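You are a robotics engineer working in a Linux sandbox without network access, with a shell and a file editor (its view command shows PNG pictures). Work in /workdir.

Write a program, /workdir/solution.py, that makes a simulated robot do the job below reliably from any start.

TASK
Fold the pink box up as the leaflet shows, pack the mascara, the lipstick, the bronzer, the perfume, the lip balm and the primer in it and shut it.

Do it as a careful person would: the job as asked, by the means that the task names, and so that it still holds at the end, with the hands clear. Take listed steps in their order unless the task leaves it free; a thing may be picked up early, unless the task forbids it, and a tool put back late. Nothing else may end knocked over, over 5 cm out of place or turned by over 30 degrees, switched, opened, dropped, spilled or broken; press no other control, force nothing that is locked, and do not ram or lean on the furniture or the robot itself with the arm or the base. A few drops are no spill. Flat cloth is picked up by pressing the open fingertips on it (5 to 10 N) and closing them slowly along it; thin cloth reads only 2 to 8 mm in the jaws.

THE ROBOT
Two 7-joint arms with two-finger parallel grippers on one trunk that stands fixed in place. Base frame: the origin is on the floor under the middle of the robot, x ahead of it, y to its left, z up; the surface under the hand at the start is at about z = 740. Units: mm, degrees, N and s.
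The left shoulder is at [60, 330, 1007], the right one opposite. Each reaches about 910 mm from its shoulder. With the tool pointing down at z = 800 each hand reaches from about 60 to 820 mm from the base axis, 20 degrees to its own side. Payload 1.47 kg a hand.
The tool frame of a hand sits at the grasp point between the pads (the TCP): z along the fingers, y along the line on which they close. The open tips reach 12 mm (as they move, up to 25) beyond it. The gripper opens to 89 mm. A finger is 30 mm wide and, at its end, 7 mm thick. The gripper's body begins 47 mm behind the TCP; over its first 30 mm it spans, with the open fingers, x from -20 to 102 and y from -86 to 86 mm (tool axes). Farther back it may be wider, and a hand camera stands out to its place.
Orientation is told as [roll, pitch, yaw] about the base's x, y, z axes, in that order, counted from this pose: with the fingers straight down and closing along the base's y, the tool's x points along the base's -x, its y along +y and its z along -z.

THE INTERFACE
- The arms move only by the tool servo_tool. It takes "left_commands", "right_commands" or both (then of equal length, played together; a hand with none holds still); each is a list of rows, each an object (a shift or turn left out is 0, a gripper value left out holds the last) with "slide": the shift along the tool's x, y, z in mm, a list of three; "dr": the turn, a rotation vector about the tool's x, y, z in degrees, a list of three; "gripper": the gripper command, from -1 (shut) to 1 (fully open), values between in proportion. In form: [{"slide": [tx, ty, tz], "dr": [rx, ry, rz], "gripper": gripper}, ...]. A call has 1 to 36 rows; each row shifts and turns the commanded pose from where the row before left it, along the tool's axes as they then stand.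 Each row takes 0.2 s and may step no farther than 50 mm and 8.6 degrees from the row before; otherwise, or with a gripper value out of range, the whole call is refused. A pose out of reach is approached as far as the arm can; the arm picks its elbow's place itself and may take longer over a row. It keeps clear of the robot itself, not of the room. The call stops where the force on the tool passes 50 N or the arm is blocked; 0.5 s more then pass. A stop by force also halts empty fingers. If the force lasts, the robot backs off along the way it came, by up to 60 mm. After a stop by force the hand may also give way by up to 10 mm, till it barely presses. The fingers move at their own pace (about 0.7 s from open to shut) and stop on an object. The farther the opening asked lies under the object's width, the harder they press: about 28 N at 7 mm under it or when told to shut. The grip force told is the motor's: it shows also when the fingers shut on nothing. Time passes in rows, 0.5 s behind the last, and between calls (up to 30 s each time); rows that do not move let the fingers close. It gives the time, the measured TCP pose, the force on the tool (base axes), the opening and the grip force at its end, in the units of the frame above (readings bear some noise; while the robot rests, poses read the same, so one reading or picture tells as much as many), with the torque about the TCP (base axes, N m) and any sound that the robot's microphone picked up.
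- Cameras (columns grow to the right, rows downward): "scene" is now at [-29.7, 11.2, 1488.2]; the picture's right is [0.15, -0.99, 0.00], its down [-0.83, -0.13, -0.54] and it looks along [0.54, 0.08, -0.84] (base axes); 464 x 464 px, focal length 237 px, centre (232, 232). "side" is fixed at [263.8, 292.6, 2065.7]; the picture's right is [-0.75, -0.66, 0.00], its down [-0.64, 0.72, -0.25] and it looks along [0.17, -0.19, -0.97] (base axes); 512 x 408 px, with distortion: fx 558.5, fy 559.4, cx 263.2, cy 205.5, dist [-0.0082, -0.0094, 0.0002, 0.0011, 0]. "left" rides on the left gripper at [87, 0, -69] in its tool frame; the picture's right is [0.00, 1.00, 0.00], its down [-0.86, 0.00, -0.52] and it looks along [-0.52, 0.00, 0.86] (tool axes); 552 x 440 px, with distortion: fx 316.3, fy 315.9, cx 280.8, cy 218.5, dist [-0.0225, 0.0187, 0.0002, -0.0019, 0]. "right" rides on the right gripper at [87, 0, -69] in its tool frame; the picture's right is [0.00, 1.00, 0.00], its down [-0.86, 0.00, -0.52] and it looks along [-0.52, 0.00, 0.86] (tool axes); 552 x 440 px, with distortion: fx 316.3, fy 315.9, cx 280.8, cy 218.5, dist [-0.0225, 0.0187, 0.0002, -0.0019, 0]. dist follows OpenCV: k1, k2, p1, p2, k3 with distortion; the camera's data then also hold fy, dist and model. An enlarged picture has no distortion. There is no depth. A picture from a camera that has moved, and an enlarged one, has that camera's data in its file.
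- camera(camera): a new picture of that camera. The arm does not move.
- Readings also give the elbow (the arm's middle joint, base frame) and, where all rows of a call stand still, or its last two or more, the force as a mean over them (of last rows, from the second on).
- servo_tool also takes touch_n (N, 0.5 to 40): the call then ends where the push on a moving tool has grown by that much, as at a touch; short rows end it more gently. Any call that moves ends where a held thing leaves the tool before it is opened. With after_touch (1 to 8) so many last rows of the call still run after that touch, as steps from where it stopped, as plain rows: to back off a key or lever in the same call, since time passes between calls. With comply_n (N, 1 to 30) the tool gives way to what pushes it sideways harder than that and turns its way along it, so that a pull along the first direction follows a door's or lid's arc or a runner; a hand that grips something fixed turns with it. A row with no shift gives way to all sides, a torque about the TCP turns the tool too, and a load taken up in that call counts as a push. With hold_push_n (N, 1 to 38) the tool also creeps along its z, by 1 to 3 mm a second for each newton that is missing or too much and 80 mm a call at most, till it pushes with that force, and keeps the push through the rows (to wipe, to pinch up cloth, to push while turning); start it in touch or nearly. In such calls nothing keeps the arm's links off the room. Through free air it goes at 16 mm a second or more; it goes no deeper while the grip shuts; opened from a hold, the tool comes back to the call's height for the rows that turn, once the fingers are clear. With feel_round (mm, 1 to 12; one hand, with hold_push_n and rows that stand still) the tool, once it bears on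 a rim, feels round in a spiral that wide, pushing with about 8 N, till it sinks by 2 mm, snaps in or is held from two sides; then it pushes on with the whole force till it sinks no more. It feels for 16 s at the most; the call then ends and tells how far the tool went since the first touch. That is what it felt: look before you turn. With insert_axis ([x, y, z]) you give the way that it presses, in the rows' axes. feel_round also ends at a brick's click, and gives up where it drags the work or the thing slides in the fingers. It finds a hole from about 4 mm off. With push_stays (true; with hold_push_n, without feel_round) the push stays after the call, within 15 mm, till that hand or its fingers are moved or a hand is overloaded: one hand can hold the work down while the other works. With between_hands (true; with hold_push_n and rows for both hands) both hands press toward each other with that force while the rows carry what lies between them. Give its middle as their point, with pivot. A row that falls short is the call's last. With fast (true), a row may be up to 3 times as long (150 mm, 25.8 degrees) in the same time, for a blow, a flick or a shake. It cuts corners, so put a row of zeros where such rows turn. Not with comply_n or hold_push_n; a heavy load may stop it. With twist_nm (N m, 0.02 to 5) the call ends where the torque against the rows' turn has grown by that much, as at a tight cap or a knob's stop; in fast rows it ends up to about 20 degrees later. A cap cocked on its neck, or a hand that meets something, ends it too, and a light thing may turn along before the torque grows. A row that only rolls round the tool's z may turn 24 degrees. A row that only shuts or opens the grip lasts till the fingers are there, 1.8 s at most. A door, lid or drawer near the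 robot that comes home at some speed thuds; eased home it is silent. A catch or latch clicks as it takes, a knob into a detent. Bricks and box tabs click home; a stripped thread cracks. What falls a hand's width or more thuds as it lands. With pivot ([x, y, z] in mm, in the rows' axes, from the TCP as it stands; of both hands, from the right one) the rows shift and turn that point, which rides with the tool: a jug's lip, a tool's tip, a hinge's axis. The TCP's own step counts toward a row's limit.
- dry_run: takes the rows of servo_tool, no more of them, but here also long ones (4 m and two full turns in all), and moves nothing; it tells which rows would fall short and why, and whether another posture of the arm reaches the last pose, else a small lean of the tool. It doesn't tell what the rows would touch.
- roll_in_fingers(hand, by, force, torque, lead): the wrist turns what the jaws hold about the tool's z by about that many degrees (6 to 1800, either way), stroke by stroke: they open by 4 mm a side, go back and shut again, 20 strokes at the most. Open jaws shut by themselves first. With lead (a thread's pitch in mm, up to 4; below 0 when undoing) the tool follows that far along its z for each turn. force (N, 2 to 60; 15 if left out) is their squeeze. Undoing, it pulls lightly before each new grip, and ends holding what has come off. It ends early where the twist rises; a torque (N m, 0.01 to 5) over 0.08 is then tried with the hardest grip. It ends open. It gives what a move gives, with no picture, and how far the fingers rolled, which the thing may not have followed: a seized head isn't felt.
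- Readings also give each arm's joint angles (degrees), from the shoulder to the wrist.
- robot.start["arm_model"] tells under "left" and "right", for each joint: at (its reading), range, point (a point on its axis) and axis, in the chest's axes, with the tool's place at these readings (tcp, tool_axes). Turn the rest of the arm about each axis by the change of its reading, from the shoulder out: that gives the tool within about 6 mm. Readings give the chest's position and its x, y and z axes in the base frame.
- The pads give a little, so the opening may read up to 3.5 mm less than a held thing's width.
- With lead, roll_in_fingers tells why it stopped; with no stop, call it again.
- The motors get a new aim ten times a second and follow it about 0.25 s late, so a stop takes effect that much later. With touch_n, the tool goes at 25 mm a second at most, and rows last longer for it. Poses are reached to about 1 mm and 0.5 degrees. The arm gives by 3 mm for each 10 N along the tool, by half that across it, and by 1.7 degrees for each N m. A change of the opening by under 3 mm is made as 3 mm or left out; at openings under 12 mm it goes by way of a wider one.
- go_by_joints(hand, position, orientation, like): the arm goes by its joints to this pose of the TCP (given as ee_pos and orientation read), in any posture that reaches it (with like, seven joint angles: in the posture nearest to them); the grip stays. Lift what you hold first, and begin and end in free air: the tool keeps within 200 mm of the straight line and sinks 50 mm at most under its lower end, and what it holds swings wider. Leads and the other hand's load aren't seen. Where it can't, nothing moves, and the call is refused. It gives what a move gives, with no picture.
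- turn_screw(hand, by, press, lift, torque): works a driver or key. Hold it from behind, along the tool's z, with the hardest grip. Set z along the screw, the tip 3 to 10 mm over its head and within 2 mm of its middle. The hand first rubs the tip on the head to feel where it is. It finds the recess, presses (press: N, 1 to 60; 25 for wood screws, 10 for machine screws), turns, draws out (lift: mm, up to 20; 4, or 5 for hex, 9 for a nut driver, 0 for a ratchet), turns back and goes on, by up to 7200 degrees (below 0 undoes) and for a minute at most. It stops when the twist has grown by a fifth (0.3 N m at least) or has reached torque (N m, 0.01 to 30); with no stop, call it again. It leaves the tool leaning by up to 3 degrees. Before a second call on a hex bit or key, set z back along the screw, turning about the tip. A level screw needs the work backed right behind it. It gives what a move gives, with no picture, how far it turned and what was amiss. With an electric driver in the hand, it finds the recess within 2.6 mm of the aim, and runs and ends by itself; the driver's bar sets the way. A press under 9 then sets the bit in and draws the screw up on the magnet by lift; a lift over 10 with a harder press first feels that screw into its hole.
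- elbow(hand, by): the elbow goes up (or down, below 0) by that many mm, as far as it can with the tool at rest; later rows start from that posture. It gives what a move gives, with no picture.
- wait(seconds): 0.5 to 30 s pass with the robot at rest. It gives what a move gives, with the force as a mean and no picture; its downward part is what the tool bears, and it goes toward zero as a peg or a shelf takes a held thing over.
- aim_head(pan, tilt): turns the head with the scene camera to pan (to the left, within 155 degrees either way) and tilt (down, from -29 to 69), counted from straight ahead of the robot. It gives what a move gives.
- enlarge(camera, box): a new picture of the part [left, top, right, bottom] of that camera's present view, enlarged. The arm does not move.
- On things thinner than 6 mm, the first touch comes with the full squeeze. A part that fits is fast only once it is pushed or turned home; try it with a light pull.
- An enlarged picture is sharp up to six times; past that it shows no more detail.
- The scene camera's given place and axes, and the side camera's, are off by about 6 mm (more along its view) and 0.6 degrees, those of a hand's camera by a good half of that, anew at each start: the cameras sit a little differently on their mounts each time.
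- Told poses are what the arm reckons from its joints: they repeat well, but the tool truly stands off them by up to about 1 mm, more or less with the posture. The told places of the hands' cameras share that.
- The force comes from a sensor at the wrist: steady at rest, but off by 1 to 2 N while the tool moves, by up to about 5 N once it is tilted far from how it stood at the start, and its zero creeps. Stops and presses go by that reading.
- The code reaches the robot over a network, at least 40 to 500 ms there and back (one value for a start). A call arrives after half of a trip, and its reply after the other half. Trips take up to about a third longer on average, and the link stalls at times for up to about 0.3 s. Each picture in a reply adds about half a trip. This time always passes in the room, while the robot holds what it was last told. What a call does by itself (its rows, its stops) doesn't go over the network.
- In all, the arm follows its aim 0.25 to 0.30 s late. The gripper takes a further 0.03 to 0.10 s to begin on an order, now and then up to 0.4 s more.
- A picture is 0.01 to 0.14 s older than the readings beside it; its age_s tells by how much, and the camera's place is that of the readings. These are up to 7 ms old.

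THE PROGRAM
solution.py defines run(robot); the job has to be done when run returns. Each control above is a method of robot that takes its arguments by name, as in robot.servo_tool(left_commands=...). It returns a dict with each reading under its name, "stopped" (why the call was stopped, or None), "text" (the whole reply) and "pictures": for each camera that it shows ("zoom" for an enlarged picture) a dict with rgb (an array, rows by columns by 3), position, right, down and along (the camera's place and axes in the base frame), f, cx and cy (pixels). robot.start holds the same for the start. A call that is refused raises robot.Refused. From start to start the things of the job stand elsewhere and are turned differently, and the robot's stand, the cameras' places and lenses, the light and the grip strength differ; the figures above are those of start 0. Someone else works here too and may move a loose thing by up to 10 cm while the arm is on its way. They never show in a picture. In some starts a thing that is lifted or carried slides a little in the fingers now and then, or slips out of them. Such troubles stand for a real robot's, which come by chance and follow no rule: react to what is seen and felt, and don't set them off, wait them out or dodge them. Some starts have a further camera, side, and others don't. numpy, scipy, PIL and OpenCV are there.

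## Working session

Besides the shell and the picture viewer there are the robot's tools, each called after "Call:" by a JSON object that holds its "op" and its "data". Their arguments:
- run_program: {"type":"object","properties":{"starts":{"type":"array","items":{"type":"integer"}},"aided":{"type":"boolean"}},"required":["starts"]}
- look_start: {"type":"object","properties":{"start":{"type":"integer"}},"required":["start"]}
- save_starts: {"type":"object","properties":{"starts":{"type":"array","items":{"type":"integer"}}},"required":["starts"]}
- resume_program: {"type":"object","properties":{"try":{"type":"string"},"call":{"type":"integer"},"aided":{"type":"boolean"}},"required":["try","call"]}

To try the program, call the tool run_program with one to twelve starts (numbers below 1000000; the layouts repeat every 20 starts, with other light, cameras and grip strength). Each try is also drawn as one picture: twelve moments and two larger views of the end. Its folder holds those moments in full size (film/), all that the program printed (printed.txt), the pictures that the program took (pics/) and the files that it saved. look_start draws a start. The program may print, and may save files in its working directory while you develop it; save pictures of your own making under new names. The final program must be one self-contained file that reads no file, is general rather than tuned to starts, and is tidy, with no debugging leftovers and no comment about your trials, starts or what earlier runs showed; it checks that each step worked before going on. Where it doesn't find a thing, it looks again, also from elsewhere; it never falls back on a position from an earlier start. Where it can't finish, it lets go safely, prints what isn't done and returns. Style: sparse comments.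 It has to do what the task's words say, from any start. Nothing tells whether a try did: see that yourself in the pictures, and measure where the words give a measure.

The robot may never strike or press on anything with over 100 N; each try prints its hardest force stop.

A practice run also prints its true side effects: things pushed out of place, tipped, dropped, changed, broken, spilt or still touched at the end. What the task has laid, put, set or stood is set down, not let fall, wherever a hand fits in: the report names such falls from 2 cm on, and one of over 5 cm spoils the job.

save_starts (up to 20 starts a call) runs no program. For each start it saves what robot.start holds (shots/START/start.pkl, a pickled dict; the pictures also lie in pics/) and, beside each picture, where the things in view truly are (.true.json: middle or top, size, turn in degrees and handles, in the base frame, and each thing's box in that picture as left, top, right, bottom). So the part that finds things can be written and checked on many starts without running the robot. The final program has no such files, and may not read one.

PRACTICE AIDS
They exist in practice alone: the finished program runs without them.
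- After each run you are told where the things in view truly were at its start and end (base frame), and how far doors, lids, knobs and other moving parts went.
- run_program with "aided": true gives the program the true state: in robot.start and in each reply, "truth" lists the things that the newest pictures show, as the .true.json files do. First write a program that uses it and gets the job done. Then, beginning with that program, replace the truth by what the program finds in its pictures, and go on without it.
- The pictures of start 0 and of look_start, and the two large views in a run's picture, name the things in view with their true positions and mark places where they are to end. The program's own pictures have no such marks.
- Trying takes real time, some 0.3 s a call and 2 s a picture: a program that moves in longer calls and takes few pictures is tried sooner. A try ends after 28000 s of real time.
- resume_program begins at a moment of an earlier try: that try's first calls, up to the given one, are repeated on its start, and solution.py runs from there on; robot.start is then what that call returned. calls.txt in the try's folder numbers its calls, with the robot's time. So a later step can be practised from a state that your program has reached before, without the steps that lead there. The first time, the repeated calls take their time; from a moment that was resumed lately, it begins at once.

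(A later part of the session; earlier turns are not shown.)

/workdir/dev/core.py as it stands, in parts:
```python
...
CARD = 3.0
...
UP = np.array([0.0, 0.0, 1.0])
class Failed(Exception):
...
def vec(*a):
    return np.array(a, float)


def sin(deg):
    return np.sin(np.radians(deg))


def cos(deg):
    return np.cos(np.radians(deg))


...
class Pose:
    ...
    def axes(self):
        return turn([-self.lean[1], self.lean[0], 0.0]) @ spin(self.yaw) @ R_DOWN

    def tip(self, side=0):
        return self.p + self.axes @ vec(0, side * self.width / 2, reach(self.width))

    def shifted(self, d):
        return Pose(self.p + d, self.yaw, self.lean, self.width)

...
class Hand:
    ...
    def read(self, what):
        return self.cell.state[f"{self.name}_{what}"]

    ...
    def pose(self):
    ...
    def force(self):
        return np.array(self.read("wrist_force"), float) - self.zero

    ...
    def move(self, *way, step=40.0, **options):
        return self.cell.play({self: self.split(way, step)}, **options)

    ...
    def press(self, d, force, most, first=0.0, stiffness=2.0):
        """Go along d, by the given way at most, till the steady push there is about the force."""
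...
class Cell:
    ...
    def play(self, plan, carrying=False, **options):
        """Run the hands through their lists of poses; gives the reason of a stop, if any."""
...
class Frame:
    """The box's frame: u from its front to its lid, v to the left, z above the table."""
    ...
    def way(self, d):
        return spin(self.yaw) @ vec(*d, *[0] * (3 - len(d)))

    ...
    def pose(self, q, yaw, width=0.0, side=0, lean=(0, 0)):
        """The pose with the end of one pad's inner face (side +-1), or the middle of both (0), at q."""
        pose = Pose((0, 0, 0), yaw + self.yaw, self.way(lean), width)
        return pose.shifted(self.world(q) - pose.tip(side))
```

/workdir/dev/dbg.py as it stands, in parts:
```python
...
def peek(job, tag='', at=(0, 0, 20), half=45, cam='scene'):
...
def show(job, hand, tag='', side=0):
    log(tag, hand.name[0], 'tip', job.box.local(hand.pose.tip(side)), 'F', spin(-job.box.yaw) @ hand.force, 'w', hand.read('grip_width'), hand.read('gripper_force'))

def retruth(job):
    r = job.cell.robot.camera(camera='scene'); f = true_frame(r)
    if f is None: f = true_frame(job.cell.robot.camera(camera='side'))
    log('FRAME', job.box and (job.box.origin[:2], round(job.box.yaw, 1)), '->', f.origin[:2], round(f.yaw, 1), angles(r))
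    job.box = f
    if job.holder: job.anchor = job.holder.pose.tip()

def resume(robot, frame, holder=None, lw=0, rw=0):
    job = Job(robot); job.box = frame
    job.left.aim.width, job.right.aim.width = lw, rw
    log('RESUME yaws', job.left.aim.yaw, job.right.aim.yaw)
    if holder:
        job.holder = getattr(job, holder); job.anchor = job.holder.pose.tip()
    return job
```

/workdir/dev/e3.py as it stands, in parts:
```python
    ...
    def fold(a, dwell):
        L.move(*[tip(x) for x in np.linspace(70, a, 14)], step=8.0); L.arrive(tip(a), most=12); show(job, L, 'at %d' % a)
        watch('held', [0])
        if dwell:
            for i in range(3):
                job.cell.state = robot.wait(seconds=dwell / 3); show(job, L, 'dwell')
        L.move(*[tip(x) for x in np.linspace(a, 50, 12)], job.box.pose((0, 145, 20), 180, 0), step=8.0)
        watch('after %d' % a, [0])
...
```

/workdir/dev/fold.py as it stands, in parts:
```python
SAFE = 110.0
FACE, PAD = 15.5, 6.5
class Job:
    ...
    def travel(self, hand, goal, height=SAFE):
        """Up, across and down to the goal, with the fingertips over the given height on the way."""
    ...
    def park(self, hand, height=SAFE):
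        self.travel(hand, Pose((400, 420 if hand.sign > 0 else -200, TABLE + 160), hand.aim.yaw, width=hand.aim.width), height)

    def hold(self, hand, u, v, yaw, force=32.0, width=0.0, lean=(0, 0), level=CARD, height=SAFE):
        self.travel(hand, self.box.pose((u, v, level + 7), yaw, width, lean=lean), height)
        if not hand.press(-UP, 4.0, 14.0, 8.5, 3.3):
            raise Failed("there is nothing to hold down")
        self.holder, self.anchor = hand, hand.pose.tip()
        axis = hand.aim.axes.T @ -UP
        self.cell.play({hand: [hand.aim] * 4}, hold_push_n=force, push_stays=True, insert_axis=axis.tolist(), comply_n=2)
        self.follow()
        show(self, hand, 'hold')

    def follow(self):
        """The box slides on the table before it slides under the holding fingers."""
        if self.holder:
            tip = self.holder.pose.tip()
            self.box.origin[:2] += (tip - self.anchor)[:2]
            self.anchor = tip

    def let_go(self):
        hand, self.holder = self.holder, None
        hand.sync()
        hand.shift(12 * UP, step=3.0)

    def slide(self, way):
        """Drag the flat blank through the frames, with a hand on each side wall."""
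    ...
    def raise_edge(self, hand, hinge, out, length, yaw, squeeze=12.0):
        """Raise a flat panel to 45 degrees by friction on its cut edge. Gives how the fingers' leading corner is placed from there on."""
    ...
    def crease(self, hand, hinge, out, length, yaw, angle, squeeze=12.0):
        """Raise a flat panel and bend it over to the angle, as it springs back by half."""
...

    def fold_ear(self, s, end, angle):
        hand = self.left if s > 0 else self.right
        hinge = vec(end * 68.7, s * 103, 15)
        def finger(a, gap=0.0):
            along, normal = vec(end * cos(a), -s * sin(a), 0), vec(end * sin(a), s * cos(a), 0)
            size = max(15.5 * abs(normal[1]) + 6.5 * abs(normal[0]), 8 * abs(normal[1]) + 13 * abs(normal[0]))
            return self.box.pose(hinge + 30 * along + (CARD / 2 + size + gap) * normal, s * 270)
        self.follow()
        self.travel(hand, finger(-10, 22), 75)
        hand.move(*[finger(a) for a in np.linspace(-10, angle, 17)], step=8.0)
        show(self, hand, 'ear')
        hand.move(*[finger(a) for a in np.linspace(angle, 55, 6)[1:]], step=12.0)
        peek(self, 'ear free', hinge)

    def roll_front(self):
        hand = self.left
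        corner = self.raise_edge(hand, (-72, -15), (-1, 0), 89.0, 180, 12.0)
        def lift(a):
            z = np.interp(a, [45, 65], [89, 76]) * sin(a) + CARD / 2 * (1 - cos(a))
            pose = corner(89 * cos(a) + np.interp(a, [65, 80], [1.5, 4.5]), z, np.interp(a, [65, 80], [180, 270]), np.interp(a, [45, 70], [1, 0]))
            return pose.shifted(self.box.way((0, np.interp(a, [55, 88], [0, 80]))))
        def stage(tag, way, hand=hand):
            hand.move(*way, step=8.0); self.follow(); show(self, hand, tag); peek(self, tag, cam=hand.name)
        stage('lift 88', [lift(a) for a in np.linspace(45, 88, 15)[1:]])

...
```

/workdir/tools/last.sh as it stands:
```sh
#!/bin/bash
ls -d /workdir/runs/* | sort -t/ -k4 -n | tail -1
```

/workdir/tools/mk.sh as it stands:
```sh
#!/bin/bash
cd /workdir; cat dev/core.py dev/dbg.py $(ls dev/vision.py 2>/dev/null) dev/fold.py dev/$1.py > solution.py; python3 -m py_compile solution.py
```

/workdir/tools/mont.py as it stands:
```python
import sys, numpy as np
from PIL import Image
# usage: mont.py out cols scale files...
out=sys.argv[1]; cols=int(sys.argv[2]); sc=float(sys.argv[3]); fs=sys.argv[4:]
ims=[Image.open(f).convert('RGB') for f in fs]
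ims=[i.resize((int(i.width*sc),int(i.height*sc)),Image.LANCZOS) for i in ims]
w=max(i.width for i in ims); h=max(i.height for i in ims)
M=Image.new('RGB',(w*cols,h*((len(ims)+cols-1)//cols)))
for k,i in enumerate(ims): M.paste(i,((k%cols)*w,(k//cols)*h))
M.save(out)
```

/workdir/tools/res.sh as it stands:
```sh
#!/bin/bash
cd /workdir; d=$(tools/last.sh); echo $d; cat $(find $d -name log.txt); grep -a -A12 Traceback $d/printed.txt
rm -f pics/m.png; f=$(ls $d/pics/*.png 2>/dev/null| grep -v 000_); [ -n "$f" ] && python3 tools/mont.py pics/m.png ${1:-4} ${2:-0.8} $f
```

```bash
cd /workdir; python3 - <<'EOF'
s=open('dev/fold.py').read()
old=s[s.index("    def hold("):s.index("    def follow")]
new='''    def hold(self, hand, u, v, yaw, force=32.0, width=0.0, lean=(0, 0), level=CARD, height=SAFE):
        self.travel(hand, self.box.pose((u, v, level + 7), yaw, width, lean=lean), height)
        self.bear_down(hand, force)

    def hold_wall(self, hand, u, force=30.0):
        """One finger holds the bottom down while the other keeps the side wall upright."""
        s = hand.sign
        def astride(gap):
            return self.box.pose((u, s * (102.5 + gap), CARD + 7), s * 180, 36, -s)
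        self.travel(hand, astride(23))
        hand.move(astride(0.5), step=6.0)
        self.bear_down(hand, force)

    def bear_down(self, hand, force):
        if not hand.press(-UP, 4.0, 14.0, 8.5, 3.3):
            raise Failed("there is nothing to hold down")
        self.holder, self.anchor = hand, hand.pose.tip()
        axis = hand.aim.axes.T @ -UP
        self.cell.play({hand: [hand.aim] * 4}, hold_push_n=force, push_stays=True, insert_axis=axis.tolist(), comply_n=2)
        self.follow()
        show(self, hand, 'hold')

'''
s=s.replace(old,new)
s=s.replace("hinge = vec(end * 68.7, s * 103, 15)","hinge = vec(end * 68.7, s * 104, 13)")
s=s.replace("(-72, -15), (-1, 0), 89.0, 180, 12.0)","(-72, -62), (-1, 0), 89.0, 180, 12.0)")
s=s.replace("np.interp(a, [55, 88], [0, 80])","np.interp(a, [50, 80], [0, 120])")
s=s.replace('''    def roll_front(self):''','''    def straighten(self, hand):
        s = hand.sign
        self.travel(hand, self.box.pose((0, s * 150, 22), s * 270), 75)
        hand.move(self.box.pose((0, s * 117.5, 22), s * 270), step=8.0)
        hand.move(self.box.pose((0, s * 140, 22), s * 270), step=8.0)

    def roll_front(self):''')
open('dev/fold.py','w').write(s)
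EOF
cat > dev/e4.py <<'EOF'

def run(robot):
    job = Job(robot); retruth(job)
    L, R = job.left, job.right
    job.slide([Frame(452, 218, 0)])
    job.travel(L, job.box.pose((0, 190, 130), 270, 0))
    retruth(job)
    job.hold(R, 0, -70, -270)
    job.crease(L, (0, 101), (0, 1), 43.0, 270, 150)
    job.let_go(); job.park(R)
    job.hold(L, 0, 70, 270); retruth(job)
    job.crease(R, (0, -101), (0, -1), 43.0, -270, 150)
    job.fold_ear(-1, -1, 140); job.fold_ear(-1, 1, 140)
    job.let_go(); job.park(L)
    job.hold_wall(R, 20); retruth(job)
    job.fold_ear(1, 1, 140); job.fold_ear(1, -1, 140)
    job.straighten(L); retruth(job)
    job.roll_front()
EOF
tools/mk.sh e4
```

```text
(no output)
```

Call:
{"op": "run_program", "data": {"starts": [0], "aided": true}}

```text
start 0: the program crashed; ended at 236 s after 130 calls; force stops 0; side effects: sample box is still touched; sample box right side is still touched; picture: runs/033_start0/film.png
truly, at the start (base frame, mm): pink box middle [430.0, 180.0, 741.0], turned -91.0 degrees; mascara middle [505.0, -78.0, 757.0], turned -105.0 degrees; pink box inside top [431.0, 180.0, 743.0], turned -91.0 degrees; lipstick middle [582.0, -86.0, 758.0], turned -105.0 degrees; bronzer middle [425.0, -30.0, 757.0], turned -105.0 degrees; perfume middle [558.0, -177.0, 761.0], turned -105.0 degrees; lip balm middle [460.0, -163.0, 758.0], turned -105.0 degrees; primer middle [398.0, -122.0, 760.0], turned -105.0 degrees; pink box right side middle [428.0, 57.0, 741.0], turned to 0.0 degrees (shut 90.0, open 0.0); pink box back wall middle [523.0, 179.0, 741.0], turned to -0.0 degrees (shut 90.0, open 0.0); pink box right back ear middle [521.0, 56.0, 741.0], turned to 0.0 degrees (shut 90.0, open 0.0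); pink box front wall middle [336.0, 181.0, 741.0], turned to -0.0 degrees (shut 90.0, open 0.0); pink box right front ear middle [333.0, 58.0, 741.0], turned to 0.0 degrees (shut 90.0, open 0.0); pink box wall top middle [311.0, 181.0, 741.0], turned to -0.0 degrees (shut 90.0, open 0.0); small work board middle [486.0, -104.0, 744.0], turned -105.0 degrees; pink box inner wall middle [287.0, 181.0, 741.0], turned to -0.0 degrees (shut 90.0, open 0.0)
truly, at the end (base frame, mm): pink box middle [488.0, 229.0, 741.0], turned -91.0 degrees; mascara middle [505.0, -78.0, 757.0], turned -105.0 degrees; pink box inside top [490.0, 229.0, 743.0], turned -91.0 degrees; lipstick middle [582.0, -86.0, 758.0], turned -105.0 degrees; bronzer middle [425.0, -30.0, 757.0], turned -105.0 degrees; perfume middle [558.0, -177.0, 761.0], turned -105.0 degrees; lip balm middle [460.0, -163.0, 758.0], turned -105.0 degrees; primer middle [398.0, -122.0, 760.0], turned -105.0 degrees; pink box right side middle [486.0, 122.0, 762.0], turned to 74.2 degrees (shut 90.0, open 0.0); pink box right front ear middle [409.0, 147.0, 769.0], turned to 68.6 degrees (shut 90.0, open 0.0); pink box inner wall middle [345.0, 231.0, 743.0], turned to 0.2 degrees (shut 90.0, open 0.0); pink box right back ear middle [563.0, 143.0, 768.0], turned to 69.4 degrees (shut 90.0, open 0.0); pink box wall top middle [370.0, 231.0, 742.0], turned to 0.5 degrees (shut 90.0, open 0.0); pink box front wall middle [395.0, 231.0, 742.0], turned to 1.1 degrees (shut 90.0, open 0.0); pink box back wall middle [581.0, 228.0, 741.0], turned to 0.0 degrees (shut 90.0, open 0.0); pink box left front ear middle [412.0, 314.0, 770.0], turned to 70.8 degrees (shut 90.0, open 0.0)
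truly, parts that move: pink box right side turns from 90 (shut) to 0 (open) degrees: 0 at the start, 0 to 140.6 on the way, 74.2 at the end; pink box back wall turns from 90 (shut) to 0 (open) degrees: -0 at the start, -0 to -0 on the way, 0 at the end; pink box right back ear turns from 90 (shut) to 0 (open) degrees: 0 at the start, -11 to 133.1 on the way, 69.4 at the end; pink box front wall turns from 90 (shut) to 0 (open) degrees: -0 at the start, -0 to 1.1 on the way, 1.1 at the end; pink box right front ear turns from 90 (shut) to 0 (open) degrees: 0 at the start, -11 to 137.6 on the way, 68.6 at the end; pink box wall top turns from 90 (shut) to 0 (open) degrees: -0 at the start, -0 to 0.5 on the way, 0.5 at the end; pink box inner wall turns from 90 (shut) to 0 (open) degrees: -0 at the start, -0 to 0.2 on the way, 0.2 at the end; pink box left side turns from 90 (shut) to 0 (open) degrees: 0 at the start, 0 to 139.3 on the way, 71.4 at the end
Traceback (most recent call last):
  File "solution.py", line 462, in run
    job.roll_front()
    ~~~~~~~~~~~~~~^^
  File "solution.py", line 419, in roll_front
    corner = self.raise_edge(hand, (-72, -62), (-1, 0), 89.0, 180, 12.0)
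  File "solution.py", line 380, in raise_edge
    raise Failed("a panel would not come up")
<run_path>.Failed: a panel would not come up
```

```bash
cd /workdir; tools/res.sh 5 0.6; tail -3 $(tools/last.sh)/calls.txt
```

```text
/workdir/runs/033_start0
FRAME None -> [430. 180.] -0.7 bwall=-0 fwall=-0 innerwall=-0 Rbear=0 Rfear=0 Rside=0 walltop=-0
slid l tip [ 21.2 155.4   2.2] F [-2.9 -4.1 12.9] w 0.0 22.3
slid r tip [ 23.7 -82.2   2.8] F [-1.2 -2.1  6.3] w 0.0 22.1
FRAME (array([452., 218.]), 0.0) -> [450. 214.] 0.0 bwall=-0 fwall=0 Lside=-0 Rbear=0 Rfear=0 Rlidwing=0 Rside=-0 walltop=-0
hold r tip [  0.6 -69.2   2.3] F [-4.4 -5.8 29.2] w 0.0 21.9
table l tip [  1.5 164.7  -0.5] F [-0.9 -1.   4. ] w 0.0 23.0
edge l tip [  1.3 160.2  -0.5] F [-0.2 12.9  1.5] w 0.0 21.8
felt 0.7433590693636916
lifted l tip [  1.6 146.8  31.6] F [-1.8 12.1  6.3] w 0.0 22.2
over l tip [ 1.3 93.8 22.8] F [-0.8 11.7  4.6] w 0.0 22.4
SEE over t=60 bwall=0 fwall=0 Lbear=-8 Lfear=-8 Lside=139 Rbear=0 Rfear=0 Rside=0 [([452.0, 216.0, 741.0], -90.0, 0)]
SEE free t=62 bwall=0 fwall=0 Lbear=-1 Lfear=-1 Lside=71 Rbear=0 Rfear=0 Rside=0 [([452.0, 216.0, 741.0], -90.0, 0)]
hold l tip [-0.7 70.3  2. ] F [-4.7  0.3 28.6] w 0.0 21.7
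FRAME (array([452.6, 216. ]), 0.0) -> [452. 214.] 0.0 bwall=0 fwall=0 innerwall=-0 Lbear=-1 Lfear=-1 Llidwing=0 Lside=71 walltop=-0
table r tip [   0.7 -164.9   -0.1] F [-0.1 -0.2  3. ] w 0.0 22.4
edge r tip [   0.5 -159.4    0.1] F [ -2.1 -15.2   5.7] w 0.0 21.3
felt -0.07410983535095284
lifted r tip [   1.8 -143.6   33.1] F [ -1.7 -12.6   7.7] w 0.0 21.5
over r tip [  1.5 -92.1  22.1] F [ -3.4 -11.4   6.7] w 0.0 22.2
SEE over t=100 bwall=0 fwall=0 Lbear=-1 Lfear=-1 Lside=71 Rbear=-11 Rfear=-11 Rside=141 [([453.0, 215.0, 741.0], -90.0, 0)]
SEE free t=102 bwall=0 fwall=0 Lbear=-1 Lfear=-1 Lside=71 Rbear=-1 Rfear=-1 Rside=71 [([453.0, 215.0, 741.0], -90.0, 0)]
ear r tip [-56.  -71.1  14.4] F [-0.8  0.2  0.5] w 0.0 22.8
SEE ear free t=114 fwall=0 innerwall=-0 Lbear=-1 Lfear=-1 Lside=71 Rfear=69 Rside=68 walltop=-0 [([453.0, 215.0, 741.0], -90.0, 0)]
ear r tip [ 57.8 -71.4  13.6] F [0.2 0.6 0.4] w 0.0 22.4
SEE ear free t=127 bwall=0 fwall=0 Lbear=-1 Lfear=-1 Lside=71 Rbear=70 Rlidwing=0 Rside=68 [([453.0, 215.0, 741.0], -90.0, 0)]
hold r tip [ 19.2 -84.1   0.6] F [-6.  -4.  27.2] w 38.4 7.5
FRAME (array([453.7, 220.5]), 0.0) -> [450. 231.] -0.7 bwall=0 fwall=0 Lfear=-1 Lside=71 Rbear=70 Rfear=69 Rlidwing=0 Rside=74
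ear l tip [57.2 72.2 12.2] F [ 0.4 -0.9  0.4] w 0.0 22.8
SEE ear free t=158 bwall=0 Lbear=72 Llidwing=0 Lside=69 lid=-0 Rbear=69 Rfear=69 Rside=75 [([450.0, 231.0, 741.0], -91.0, 0)]
ear l tip [-57.2  71.9  12.7] F [-0.9 -0.4 -0.5] w 0.0 22.8
SEE ear free t=170 fwall=0 innerwall=-0 Lfear=71 Lside=68 Rbear=69 Rfear=69 Rside=76 walltop=-0 [([450.0, 229.0, 741.0], -90.0, 0)]
FRAME (array([450., 231.]), -0.7) -> [450. 229.] 0.0 bwall=0 fwall=0 Lbear=71 Lfear=71 Lside=71 Rbear=69 Rfear=69 Rside=76
table l tip [-182.8  -63.    -0.4] F [-0.3  0.3  2.2] w 0.0 22.5
edge l tip [-148.3  -59.9   -0.5] F [-5.3  0.3  2.1] w 0.0 21.9
felt -28.18707918893608
table l tip [-182.4  -62.9   -0.3] F [-0.3  1.3  4. ] w 0.0 22.7
edge l tip [-145.4  -62.    -0.3] F [-5.3  0.5  2. ] w 0.0 21.4
felt -31.072457381412562
table l tip [-182.2  -62.3   -0.2] F [0.  1.4 2.2] w 0.0 22.7
edge l tip [-144.9  -62.1   -0.4] F [-5.3 -0.8  1.4] w 0.0 22.3
felt -31.629630474942303
Traceback (most recent call last):
  File "solution.py", line 462, in run
    job.roll_front()
    ~~~~~~~~~~~~~~^^
  File "solution.py", line 419, in roll_front
    corner = self.raise_edge(hand, (-72, -62), (-1, 0), 89.0, 180, 12.0)
  File "solution.py", line 380, in raise_edge
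    raise Failed("a panel would not come up")
<run_path>.Failed: a panel would not come up
128 233.4 s servo_tool
129 234.4 s servo_tool
130 235.6 s servo_tool
```

View /workdir/pics/m.png

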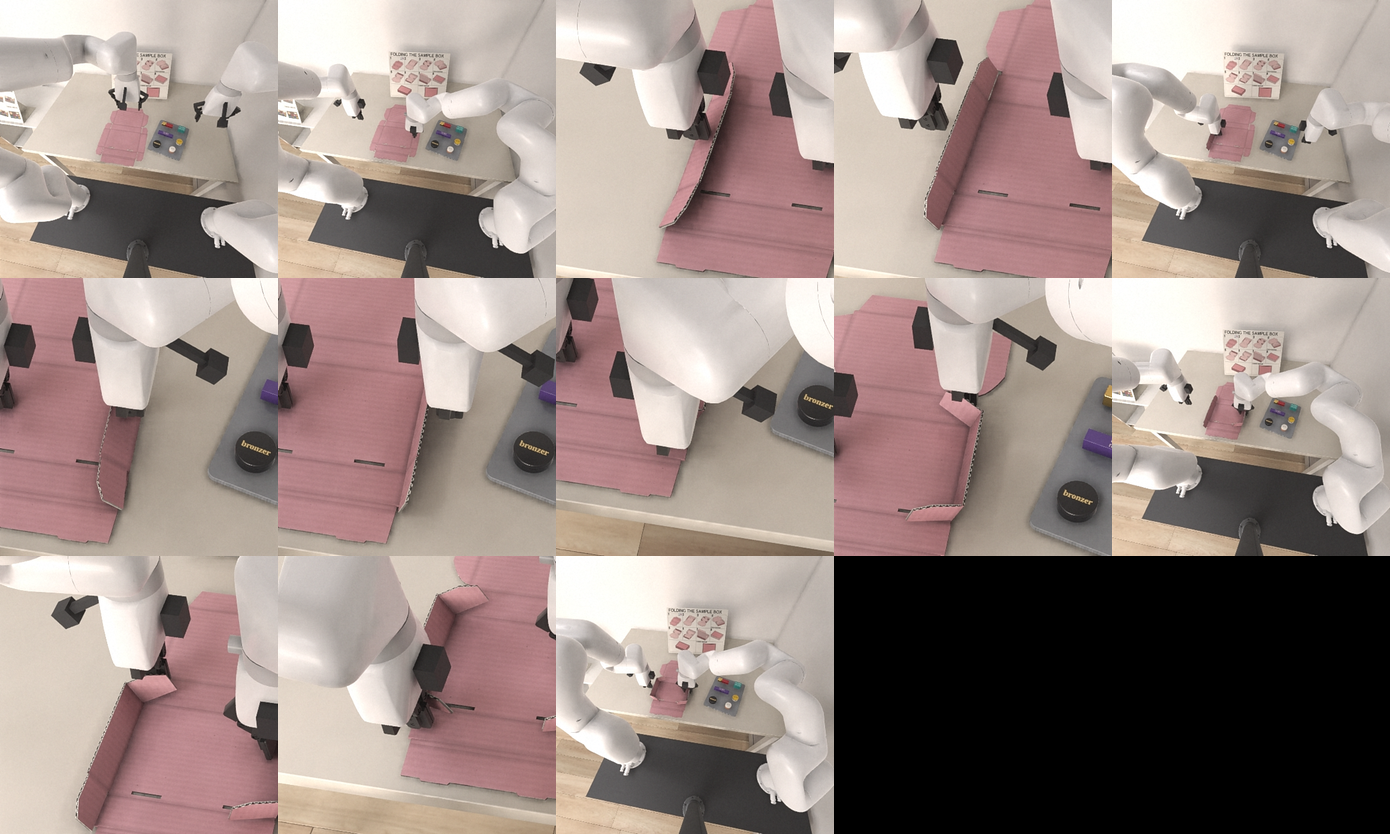

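```bash
cd /workdir; grep -n enlarge runs/033_start0/calls.txt; python3 - <<'EOF'
s=open('dev/fold.py').read()
old=s[s.index("    def hold_wall("):s.index("    def bear_down")]
new='''    def hold_wall(self, hand, u, force=30.0):
        """Pinch the side wall upright and hold the bottom down beside it."""
        s = hand.sign
        def astride(v, width):
            return self.box.pose((u, s * v, CARD + 7), s * 180, width)
        self.travel(hand, astride(107, 40))
        hand.move(astride(105, 28), astride(103, 16), *[astride(101, 0)] * 3)
        show(self, hand, 'pinched')
        self.bear_down(hand, force)

'''
s=s.replace(old,new)
open('dev/fold.py','w').write(s)
EOF
cat > dev/e5.py <<'EOF'

def run(robot):
    job = resume(robot, Frame(453, 215, 0), 'left', 0, 0)
    L, R = job.left, job.right
    job.let_go(); job.park(L)
    job.hold_wall(R, 20); retruth(job)
    job.fold_ear(1, 1, 140); job.fold_ear(1, -1, 140)
    job.straighten(L); retruth(job)
    job.roll_front()
EOF
tools/mk.sh e5
```

```text
29:29 59.7 s enlarge
31:31 62.1 s enlarge
52:52 99.7 s enlarge
54:54 102.3 s enlarge
59:59 114.4 s enlarge
64:64 127.1 s enlarge
78:78 158.2 s enlarge
83:83 170.1 s enlarge
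```

Call:
{"op": "resume_program", "data": {"try": "033_start0", "call": 64, "aided": true}}

```text
start 0: the program crashed; ended at 228 s after 55 calls; force stops 0; side effects: sample box right side is still touched; picture: runs/034_start0/film.png
truly, at the start (base frame, mm): pink box middle [430.0, 180.0, 741.0], turned -91.0 degrees; mascara middle [505.0, -78.0, 757.0], turned -105.0 degrees; pink box inside top [431.0, 180.0, 743.0], turned -91.0 degrees; lipstick middle [582.0, -86.0, 758.0], turned -105.0 degrees; bronzer middle [425.0, -30.0, 757.0], turned -105.0 degrees; perfume middle [558.0, -177.0, 761.0], turned -105.0 degrees; lip balm middle [460.0, -163.0, 758.0], turned -105.0 degrees; primer middle [398.0, -122.0, 760.0], turned -105.0 degrees; pink box right side middle [428.0, 57.0, 741.0], turned to 0.0 degrees (shut 90.0, open 0.0); pink box back wall middle [523.0, 179.0, 741.0], turned to -0.0 degrees (shut 90.0, open 0.0); pink box right back ear middle [521.0, 56.0, 741.0], turned to 0.0 degrees (shut 90.0, open 0.0); pink box front wall middle [336.0, 181.0, 741.0], turned to -0.0 degrees (shut 90.0, open 0.0); pink box right front ear middle [333.0, 58.0, 741.0], turned to 0.0 degrees (shut 90.0, open 0.0); pink box wall top middle [311.0, 181.0, 741.0], turned to -0.0 degrees (shut 90.0, open 0.0); small work board middle [486.0, -104.0, 744.0], turned -105.0 degrees; pink box inner wall middle [287.0, 181.0, 741.0], turned to -0.0 degrees (shut 90.0, open 0.0)
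truly, at the end (base frame, mm): pink box middle [462.0, 219.0, 741.0], turned -92.0 degrees; mascara middle [505.0, -78.0, 757.0], turned -105.0 degrees; pink box inside top [463.0, 219.0, 743.0], turned -92.0 degrees; lipstick middle [582.0, -86.0, 758.0], turned -105.0 degrees; bronzer middle [425.0, -30.0, 757.0], turned -105.0 degrees; perfume middle [558.0, -177.0, 761.0], turned -105.0 degrees; lip balm middle [460.0, -163.0, 758.0], turned -105.0 degrees; primer middle [398.0, -122.0, 760.0], turned -105.0 degrees; pink box right side middle [459.0, 117.0, 763.0], turned to 88.5 degrees (shut 90.0, open 0.0); pink box right back ear middle [536.0, 138.0, 763.0], turned to 69.4 degrees (shut 90.0, open 0.0); pink box right front ear middle [382.0, 144.0, 764.0], turned to 68.9 degrees (shut 90.0, open 0.0); pink box inner wall middle [319.0, 223.0, 746.0], turned to -1.1 degrees (shut 90.0, open 0.0); pink box wall top middle [344.0, 222.0, 742.0], turned to 10.3 degrees (shut 90.0, open 0.0); pink box back wall middle [555.0, 217.0, 741.0], turned to 0.0 degrees (shut 90.0, open 0.0); pink box front wall middle [368.0, 221.0, 742.0], turned to 0.1 degrees (shut 90.0, open 0.0); pink box right lid wing middle [643.0, 101.0, 742.0], turned to 0.0 degrees (shut 90.0, open 0.0)
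truly, parts that move: pink box right side turns from 90 (shut) to 0 (open) degrees: 0 at the start, 0 to 140.6 on the way, 88.5 at the end; pink box back wall turns from 90 (shut) to 0 (open) degrees: -0 at the start, -0 to -0 on the way, 0 at the end; pink box right back ear turns from 90 (shut) to 0 (open) degrees: 0 at the start, -11 to 133.1 on the way, 69.4 at the end; pink box front wall turns from 90 (shut) to 0 (open) degrees: -0 at the start, -0 to 0.5 on the way, 0.1 at the end; pink box right front ear turns from 90 (shut) to 0 (open) degrees: 0 at the start, -11 to 137.6 on the way, 68.9 at the end; pink box wall top turns from 90 (shut) to 0 (open) degrees: -0 at the start, -0 to 10.3 on the way, 10.3 at the end; pink box inner wall turns from 90 (shut) to 0 (open) degrees: -0 at the start, -1.4 to -0 on the way, -1.1 at the end; pink box left side turns from 90 (shut) to 0 (open) degrees: 0 at the start, 0 to 139.3 on the way, 71.4 at the end
Traceback (most recent call last):
  File "solution.py", line 454, in run
    job.roll_front()
    ~~~~~~~~~~~~~~^^
  File "solution.py", line 420, in roll_front
    corner = self.raise_edge(hand, (-72, -62), (-1, 0), 89.0, 180, 12.0)
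  File "solution.py", line 381, in raise_edge
    raise Failed("a panel would not come up")
<run_path>.Failed: a panel would not come up
```

```bash
cd /workdir; tools/res.sh 4 0.7; tail -3 $(tools/last.sh)/calls.txt
```

```text
/workdir/runs/034_start0
RESUME yaws 269.89842916977926 -270.1003490673568
pinched r tip [  19.7 -101.    11.9] F [-0.2 -1.4  3. ] w 2.9 24.4
hold r tip [ 20.6 -99.3  11.6] F [-2.  -3.5 26.5] w 2.9 24.9
FRAME (array([453.1, 215.1]), 0.0) -> [451. 217.] 0.0 bwall=0 fwall=0 Lfear=-1 Lside=71 Rbear=69 Rfear=69 Rlidwing=0 Rside=89
ear l tip [57.  71.  13.5] F [ 0.5 -0.5  0.7] w 0.0 22.1
SEE ear free t=155 bwall=0 Lbear=66 Llidwing=0 Lside=68 lid=-0 Rbear=69 Rfear=69 Rside=89 [([451.0, 218.0, 741.0], -90.0, 0)]
ear l tip [-57.9  71.7  12.7] F [-0.4 -0.9  0.4] w 0.0 22.9
SEE ear free t=168 fwall=-0 innerwall=0 Lfear=68 Lside=69 Rbear=69 Rfear=69 Rside=89 walltop=0 [([451.0, 218.0, 741.0], -90.0, 0)]
FRAME (array([451.3, 217.6]), 0.0) -> [451. 218.] 0.0 bwall=0 fwall=-0 Lbear=66 Lfear=68 Lside=71 Rbear=69 Rfear=69 Rside=89
table l tip [-182.1  -61.9   -0.4] F [-0.9  1.6  5.3] w 0.0 22.4
edge l tip [-179.5  -59.5    0. ] F [-13.7  -0.1   2.4] w 0.0 22.3
felt 2.958917638458729
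lifted l tip [-145.6  -61.8   65.2] F [-0.1  0.1 -0.1] w 0.0 22.6
table l tip [-181.9  -61.8   -0.3] F [0.  0.4 1.6] w 0.0 22.5
edge l tip [-178.6  -60.1   -0.1] F [-16.2  -1.1   3.2] w 0.0 21.8
felt 2.0502090684644827
lifted l tip [-144.2  -61.7   64.9] F [-0.1  0.3  0.3] w 0.0 22.7
table l tip [-182.   -62.4   -0.3] F [-0.2  0.8  3.9] w 0.0 22.6
edge l tip [-177.8  -58.8   -0.2] F [-19.3  -1.    2.9] w 0.0 22.4
felt 1.2705999035031823
lifted l tip [-141.2  -61.9   66.3] F [ 0.  -0.2  0.2] w 0.0 22.6
Traceback (most recent call last):
  File "solution.py", line 454, in run
    job.roll_front()
    ~~~~~~~~~~~~~~^^
  File "solution.py", line 420, in roll_front
    corner = self.raise_edge(hand, (-72, -62), (-1, 0), 89.0, 180, 12.0)
  File "solution.py", line 381, in raise_edge
    raise Failed("a panel would not come up")
<run_path>.Failed: a panel would not come up
117 222.0 s servo_tool
118 226.4 s servo_tool
119 227.6 s servo_tool
```

View /workdir/pics/m.png

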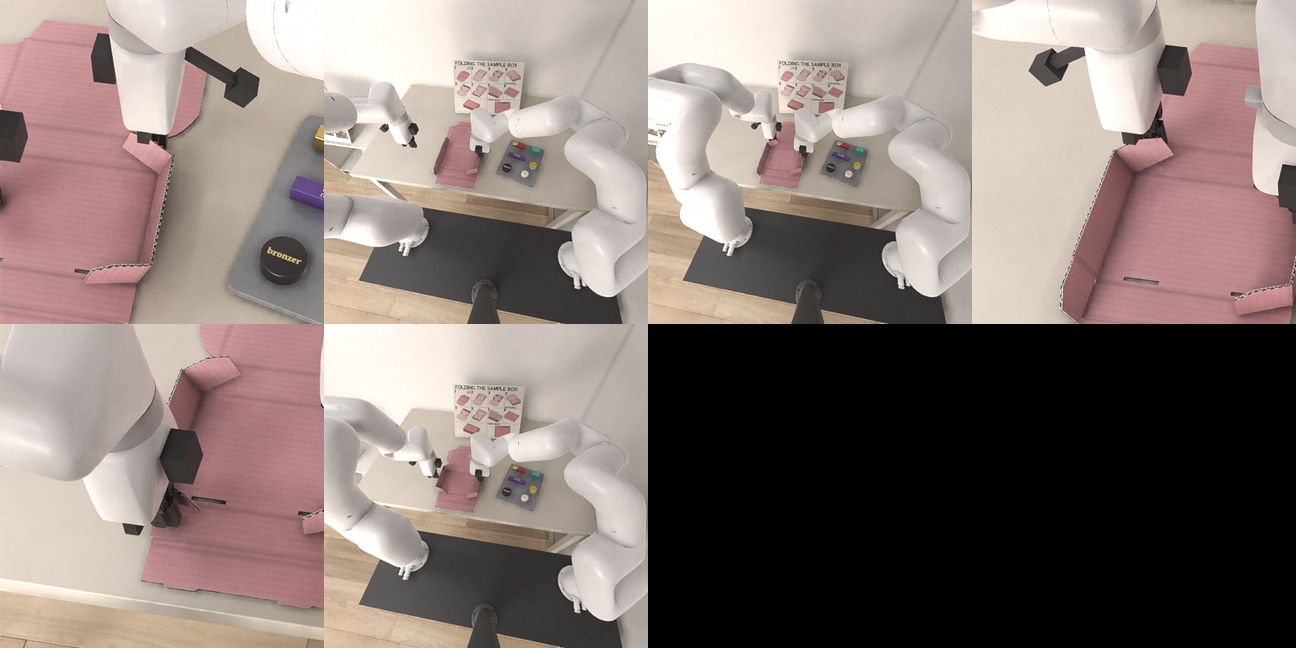

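```bash
cd /workdir; python3 - <<'EOF'
s=open('dev/fold.py').read()
old=s[s.index("    def roll_front("):]
new='''    def on_strip(self, b, d=32.0):
        """Shut fingers on the inner wall as it leans by b over the upright front wall."""
        along, normal = vec(sin(b), 0, cos(b)), vec(-cos(b), 0, sin(b))
        size = max(PAD * abs(cos(b)), 13 * cos(b) - 8 * sin(b))
        return self.box.pose(vec(-72, 60, 44.5) + d * along + (CARD / 2 + size) * normal, 270)

    def behind_strip(self, a):
        return self.box.pose((-72 - 72 * cos(a) - 14.5, 60, 72 * sin(a) + 1.5), 270)

    def raise_front(self):
        hand = self.left
        corner = self.raise_edge(hand, (-72, -25), (-1, 0), 89.0, 180)
        def lift(a):
            z = np.interp(a, [45, 65], [89, 76]) * sin(a) + CARD / 2 * (1 - cos(a))
            pose = corner(89 * cos(a) + np.interp(a, [65, 80], [1.5, 4.5]), z, np.interp(a, [65, 80], [180, 270]), np.interp(a, [45, 70], [1, 0]))
            return pose.shifted(self.box.way((0, np.interp(a, [60, 88], [0, 85]))))
        hand.move(*[lift(a) for a in np.linspace(45, 88, 15)[1:]], *[self.on_strip(b, 35) for b in (25, 35, 45)], step=8.0)
        show(self, hand, 'up'); peek(self, 'up', cam='left')
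        hand.move(*[self.behind_strip(a) for a in (90, 75, 60, 45)], self.behind_strip(45).shifted(self.box.way((-10, 0))), step=12.0)
        peek(self, 'free', cam='left')

    def roll_front(self):
        hand = self.left
        def stage(tag, way, hand=hand):
            hand.move(*way, step=8.0); self.follow(); show(self, hand, tag); peek(self, tag, cam=hand.name)
        self.follow()
        stage('up', [self.behind_strip(a) for a in np.linspace(45, 90, 7)])
        for b0, b1 in ((10, 45), (50, 65), (70, 80), (85, 95), (100, 110)):
            stage('roll %d' % b1, [self.on_strip(b, 36) for b in np.arange(b0, b1 + 1, 5.0)])
            if hand.force[2] > 25: break
'''
s=s.replace(old,new)
open('dev/fold.py','w').write(s)
EOF
cat > dev/e5.py <<'EOF'

def run(robot):
    job = resume(robot, Frame(453, 215, 0), 'left', 0, 0)
    L, R = job.left, job.right
    job.let_go(); job.park(L)
    job.hold(R, 45, -35, -270); retruth(job)
    job.fold_ear(1, -1, 140); job.fold_ear(1, 1, 140)
    job.straighten(L); retruth(job)
    job.raise_front()
    job.let_go()
    job.hold_wall(R, 20); retruth(job)
    job.roll_front()
EOF
tools/mk.sh e5
```

```text
(no output)
```

Call:
{"op": "resume_program", "data": {"try": "033_start0", "call": 64, "aided": true}}

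```text
start 0: the program crashed; ended at 229 s after 54 calls; force stops 0; side effects: sample box is still touched; sample box inner is still touched; picture: runs/035_start0/film.png
truly, at the start (base frame, mm): pink box middle [430.0, 180.0, 741.0], turned -91.0 degrees; mascara middle [505.0, -78.0, 757.0], turned -105.0 degrees; pink box inside top [431.0, 180.0, 743.0], turned -91.0 degrees; lipstick middle [582.0, -86.0, 758.0], turned -105.0 degrees; bronzer middle [425.0, -30.0, 757.0], turned -105.0 degrees; perfume middle [558.0, -177.0, 761.0], turned -105.0 degrees; lip balm middle [460.0, -163.0, 758.0], turned -105.0 degrees; primer middle [398.0, -122.0, 760.0], turned -105.0 degrees; pink box right side middle [428.0, 57.0, 741.0], turned to 0.0 degrees (shut 90.0, open 0.0); pink box back wall middle [523.0, 179.0, 741.0], turned to -0.0 degrees (shut 90.0, open 0.0); pink box right back ear middle [521.0, 56.0, 741.0], turned to 0.0 degrees (shut 90.0, open 0.0); pink box front wall middle [336.0, 181.0, 741.0], turned to -0.0 degrees (shut 90.0, open 0.0); pink box right front ear middle [333.0, 58.0, 741.0], turned to 0.0 degrees (shut 90.0, open 0.0); pink box wall top middle [311.0, 181.0, 741.0], turned to -0.0 degrees (shut 90.0, open 0.0); small work board middle [486.0, -104.0, 744.0], turned -105.0 degrees; pink box inner wall middle [287.0, 181.0, 741.0], turned to -0.0 degrees (shut 90.0, open 0.0)
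truly, at the end (base frame, mm): pink box middle [458.0, 221.0, 741.0], turned -95.0 degrees; mascara middle [505.0, -78.0, 757.0], turned -105.0 degrees; pink box inside top [460.0, 220.0, 743.0], turned -95.0 degrees; lipstick middle [582.0, -86.0, 758.0], turned -105.0 degrees; bronzer middle [425.0, -30.0, 757.0], turned -105.0 degrees; perfume middle [558.0, -177.0, 761.0], turned -105.0 degrees; lip balm middle [460.0, -163.0, 758.0], turned -105.0 degrees; primer middle [398.0, -122.0, 760.0], turned -105.0 degrees; pink box right side middle [448.0, 110.0, 761.0], turned to 64.7 degrees (shut 90.0, open 0.0); pink box right back ear middle [526.0, 124.0, 771.0], turned to 69.4 degrees (shut 90.0, open 0.0); pink box inner wall middle [331.0, 232.0, 784.0], turned to 0.4 degrees (shut 90.0, open 0.0); pink box wall top middle [348.0, 231.0, 767.0], turned to 12.9 degrees (shut 90.0, open 0.0); pink box left front ear middle [388.0, 316.0, 772.0], turned to 67.0 degrees (shut 90.0, open 0.0); pink box front wall middle [368.0, 229.0, 753.0], turned to 31.7 degrees (shut 90.0, open 0.0); pink box right front ear middle [372.0, 140.0, 772.0], turned to 68.6 degrees (shut 90.0, open 0.0); pink box back wall middle [551.0, 212.0, 742.0], turned to 0.0 degrees (shut 90.0, open 0.0)
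truly, parts that move: pink box right side turns from 90 (shut) to 0 (open) degrees: 0 at the start, 0 to 68.4 on the way, 64.7 at the end; pink box back wall turns from 90 (shut) to 0 (open) degrees: -0 at the start, -0 to 0.1 on the way, 0 at the end; pink box right back ear turns from 90 (shut) to 0 (open) degrees: 0 at the start, 0 to 69.5 on the way, 69.4 at the end; pink box front wall turns from 90 (shut) to 0 (open) degrees: -0 at the start, -0 to 89.7 on the way, 31.7 at the end; pink box right front ear turns from 90 (shut) to 0 (open) degrees: 0 at the start, 0 to 97.9 on the way, 68.6 at the end; pink box wall top turns from 90 (shut) to 0 (open) degrees: -0 at the start, -0.2 to 25.1 on the way, 12.9 at the end; pink box inner wall turns from 90 (shut) to 0 (open) degrees: -0 at the start, -0 to 12.2 on the way, 0.4 at the end; pink box left side turns from 90 (shut) to 0 (open) degrees: 71.1 at the start, 64.3 to 92.3 on the way, 64.3 at the end
Traceback (most recent call last):
  File "solution.py", line 458, in run
    job.hold_wall(R, 20); retruth(job)
    ~~~~~~~~~~~~~^^^^^^^
  File "solution.py", line 301, in hold_wall
    self.travel(hand, astride(107, 40))
    ~~~~~~~~~~~^^^^^^^^^^^^^^^^^^^^^^^^
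  File "solution.py", line 287, in travel
    raise Failed(f"the {hand.name} hand came down on something")
<run_path>.Failed: the right hand came down on something
```

```bash
cd /workdir; tools/res.sh 4 0.7; tail -3 $(tools/last.sh)/calls.txt
```

```text
/workdir/runs/035_start0
RESUME yaws 269.89842916977926 -270.1003490673568
hold r tip [ 44.1 -34.5   2.3] F [-4.  -4.7 28.3] w 0.0 21.9
FRAME (array([455.3, 217.8]), 0.0) -> [452. 217.] 0.0 bwall=0 fwall=0 Lbear=-1 Lside=71 lid=-0 Rbear=70 Rfear=69 Rlidwing=0 Rside=68
ear l tip [-56.8  71.4  13.7] F [-1.1 -0.6  0.2] w 0.0 22.5
SEE ear free t=155 bwall=0 fwall=0 innerwall=-0 Lfear=67 Lside=68 Rbear=70 Rfear=69 Rside=68 walltop=-0 [([452.0, 218.0, 741.0], -90.0, 0)]
ear l tip [63.8 73.5 14.8] F [18.6  1.3 -4.7] w 0.0 22.4
SEE ear free t=167 bwall=0 fwall=0 Lbear=62 Llidwing=0 Lside=70 lid=-0 Rbear=70 Rfear=69 Rside=68 [([452.0, 220.0, 741.0], -89.0, 0)]
FRAME (array([452.7, 218. ]), 0.0) -> [452. 220.] 0.7 bwall=0 fwall=-0 Lbear=60 Lfear=67 Lside=71 lid=-0 Rbear=70 Rfear=69 Rside=68
table l tip [-182.3  -24.3   -0.4] F [-0.7  1.2  5.2] w 0.0 22.9
edge l tip [-177.2  -23.1   -0.1] F [-13.3  -1.    3.2] w 0.0 21.6
felt 0.6889990551990195
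lifted l tip [-143.6  -25.1   64.5] F [ 0.   0.  -0.1] w 0.0 22.7
table l tip [-183.2  -25.1   -0.4] F [-1.4 -0.3  2.8] w 0.0 22.3
edge l tip [-177.   -22.5    0. ] F [-16.8  -0.1   2.6] w 0.0 21.9
felt 0.480571293187694
lifted l tip [-143.7  -24.4   64.8] F [-4.9  1.1  2.2] w 0.0 22.2
up l tip [-48.7  58.6  78.5] F [ 0.2 -3.3  7.9] w 0.0 22.6
SEE up t=218 bwall=0 fwall=90 innerwall=12 Lfear=98 Lside=64 Rbear=69 Rfear=98 Rside=65 walltop=25 [([461.0, 226.0, 741.0], -94.0, 0)]
SEE free t=220 bwall=0 fwall=32 innerwall=0 Lbear=60 Lfear=67 Rbear=69 Rfear=69 Rside=65 walltop=13 [([461.0, 226.0, 741.0], -94.0, 0)]
Traceback (most recent call last):
  File "solution.py", line 458, in run
    job.hold_wall(R, 20); retruth(job)
    ~~~~~~~~~~~~~^^^^^^^
  File "solution.py", line 301, in hold_wall
    self.travel(hand, astride(107, 40))
    ~~~~~~~~~~~^^^^^^^^^^^^^^^^^^^^^^^^
  File "solution.py", line 287, in travel
    raise Failed(f"the {hand.name} hand came down on something")
116 221.8 s servo_tool
117 226.3 s servo_tool
118 229.1 s servo_tool
```

View /workdir/pics/m.png

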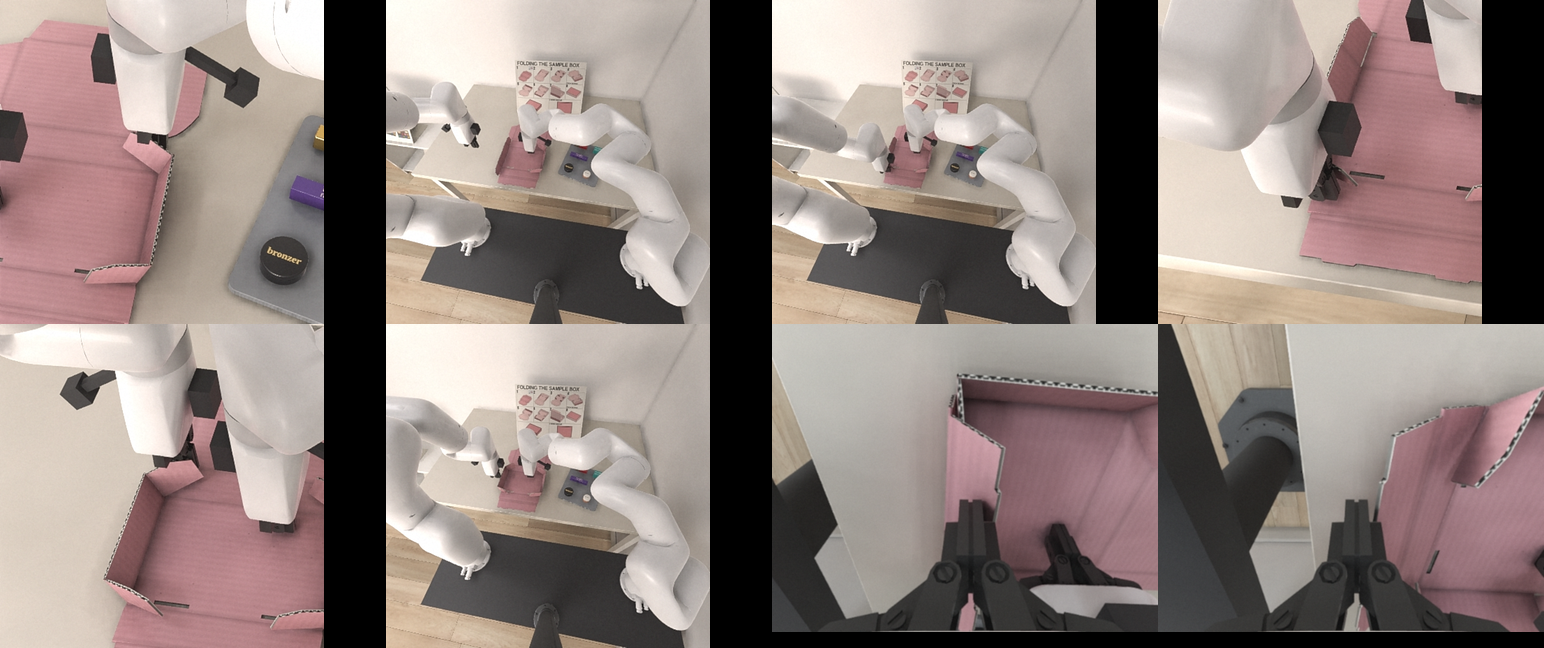

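```bash
cd /workdir; python3 - <<'EOF'
s=open('dev/fold.py').read()
old=s[s.index("    def fold_ear("):s.index("    def straighten")]
new='''    def fold_ear(self, s, end, angle=180):
        hand = self.left if s > 0 else self.right
        hinge = vec(end * 68.7, s * 104, 11)
        def finger(a, gap=0.0):
            along, normal = vec(end * cos(a), -s * sin(a), 0), vec(end * sin(a), s * cos(a), 0)
            size = max(FACE * abs(normal[1]) + PAD * abs(normal[0]), 8 * abs(normal[1]) + 13 * abs(normal[0]))
            return self.box.pose(hinge + np.interp(a, [0, 90], [30, 36]) * along + (CARD / 2 + size + gap) * normal, s * 270)
        self.follow()
        self.travel(hand, finger(-10, 22), 75)
        hand.move(*[finger(a) for a in np.linspace(-10, angle, 20)], step=10.0)
        show(self, hand, 'ear'); peek(self, 'ear', hinge)
        hand.move(*[finger(a) for a in np.linspace(angle, 75, 7)[1:]], step=16.0)
        peek(self, 'ear free', hinge)

'''
s=s.replace(old,new)
open('dev/fold.py','w').write(s)
EOF
cat > dev/e5.py <<'EOF'

def run(robot):
    job = resume(robot, Frame(453, 215, 0), 'left', 0, 0)
    L, R = job.left, job.right
    job.fold_ear(-1, -1); job.fold_ear(-1, 1)
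    job.let_go(); job.park(L)
    job.hold_wall(R, 10); retruth(job)
    job.fold_ear(1, 1); job.fold_ear(1, -1)
    job.straighten(L); retruth(job)
EOF
tools/mk.sh e5
```

```text
(no output)
```

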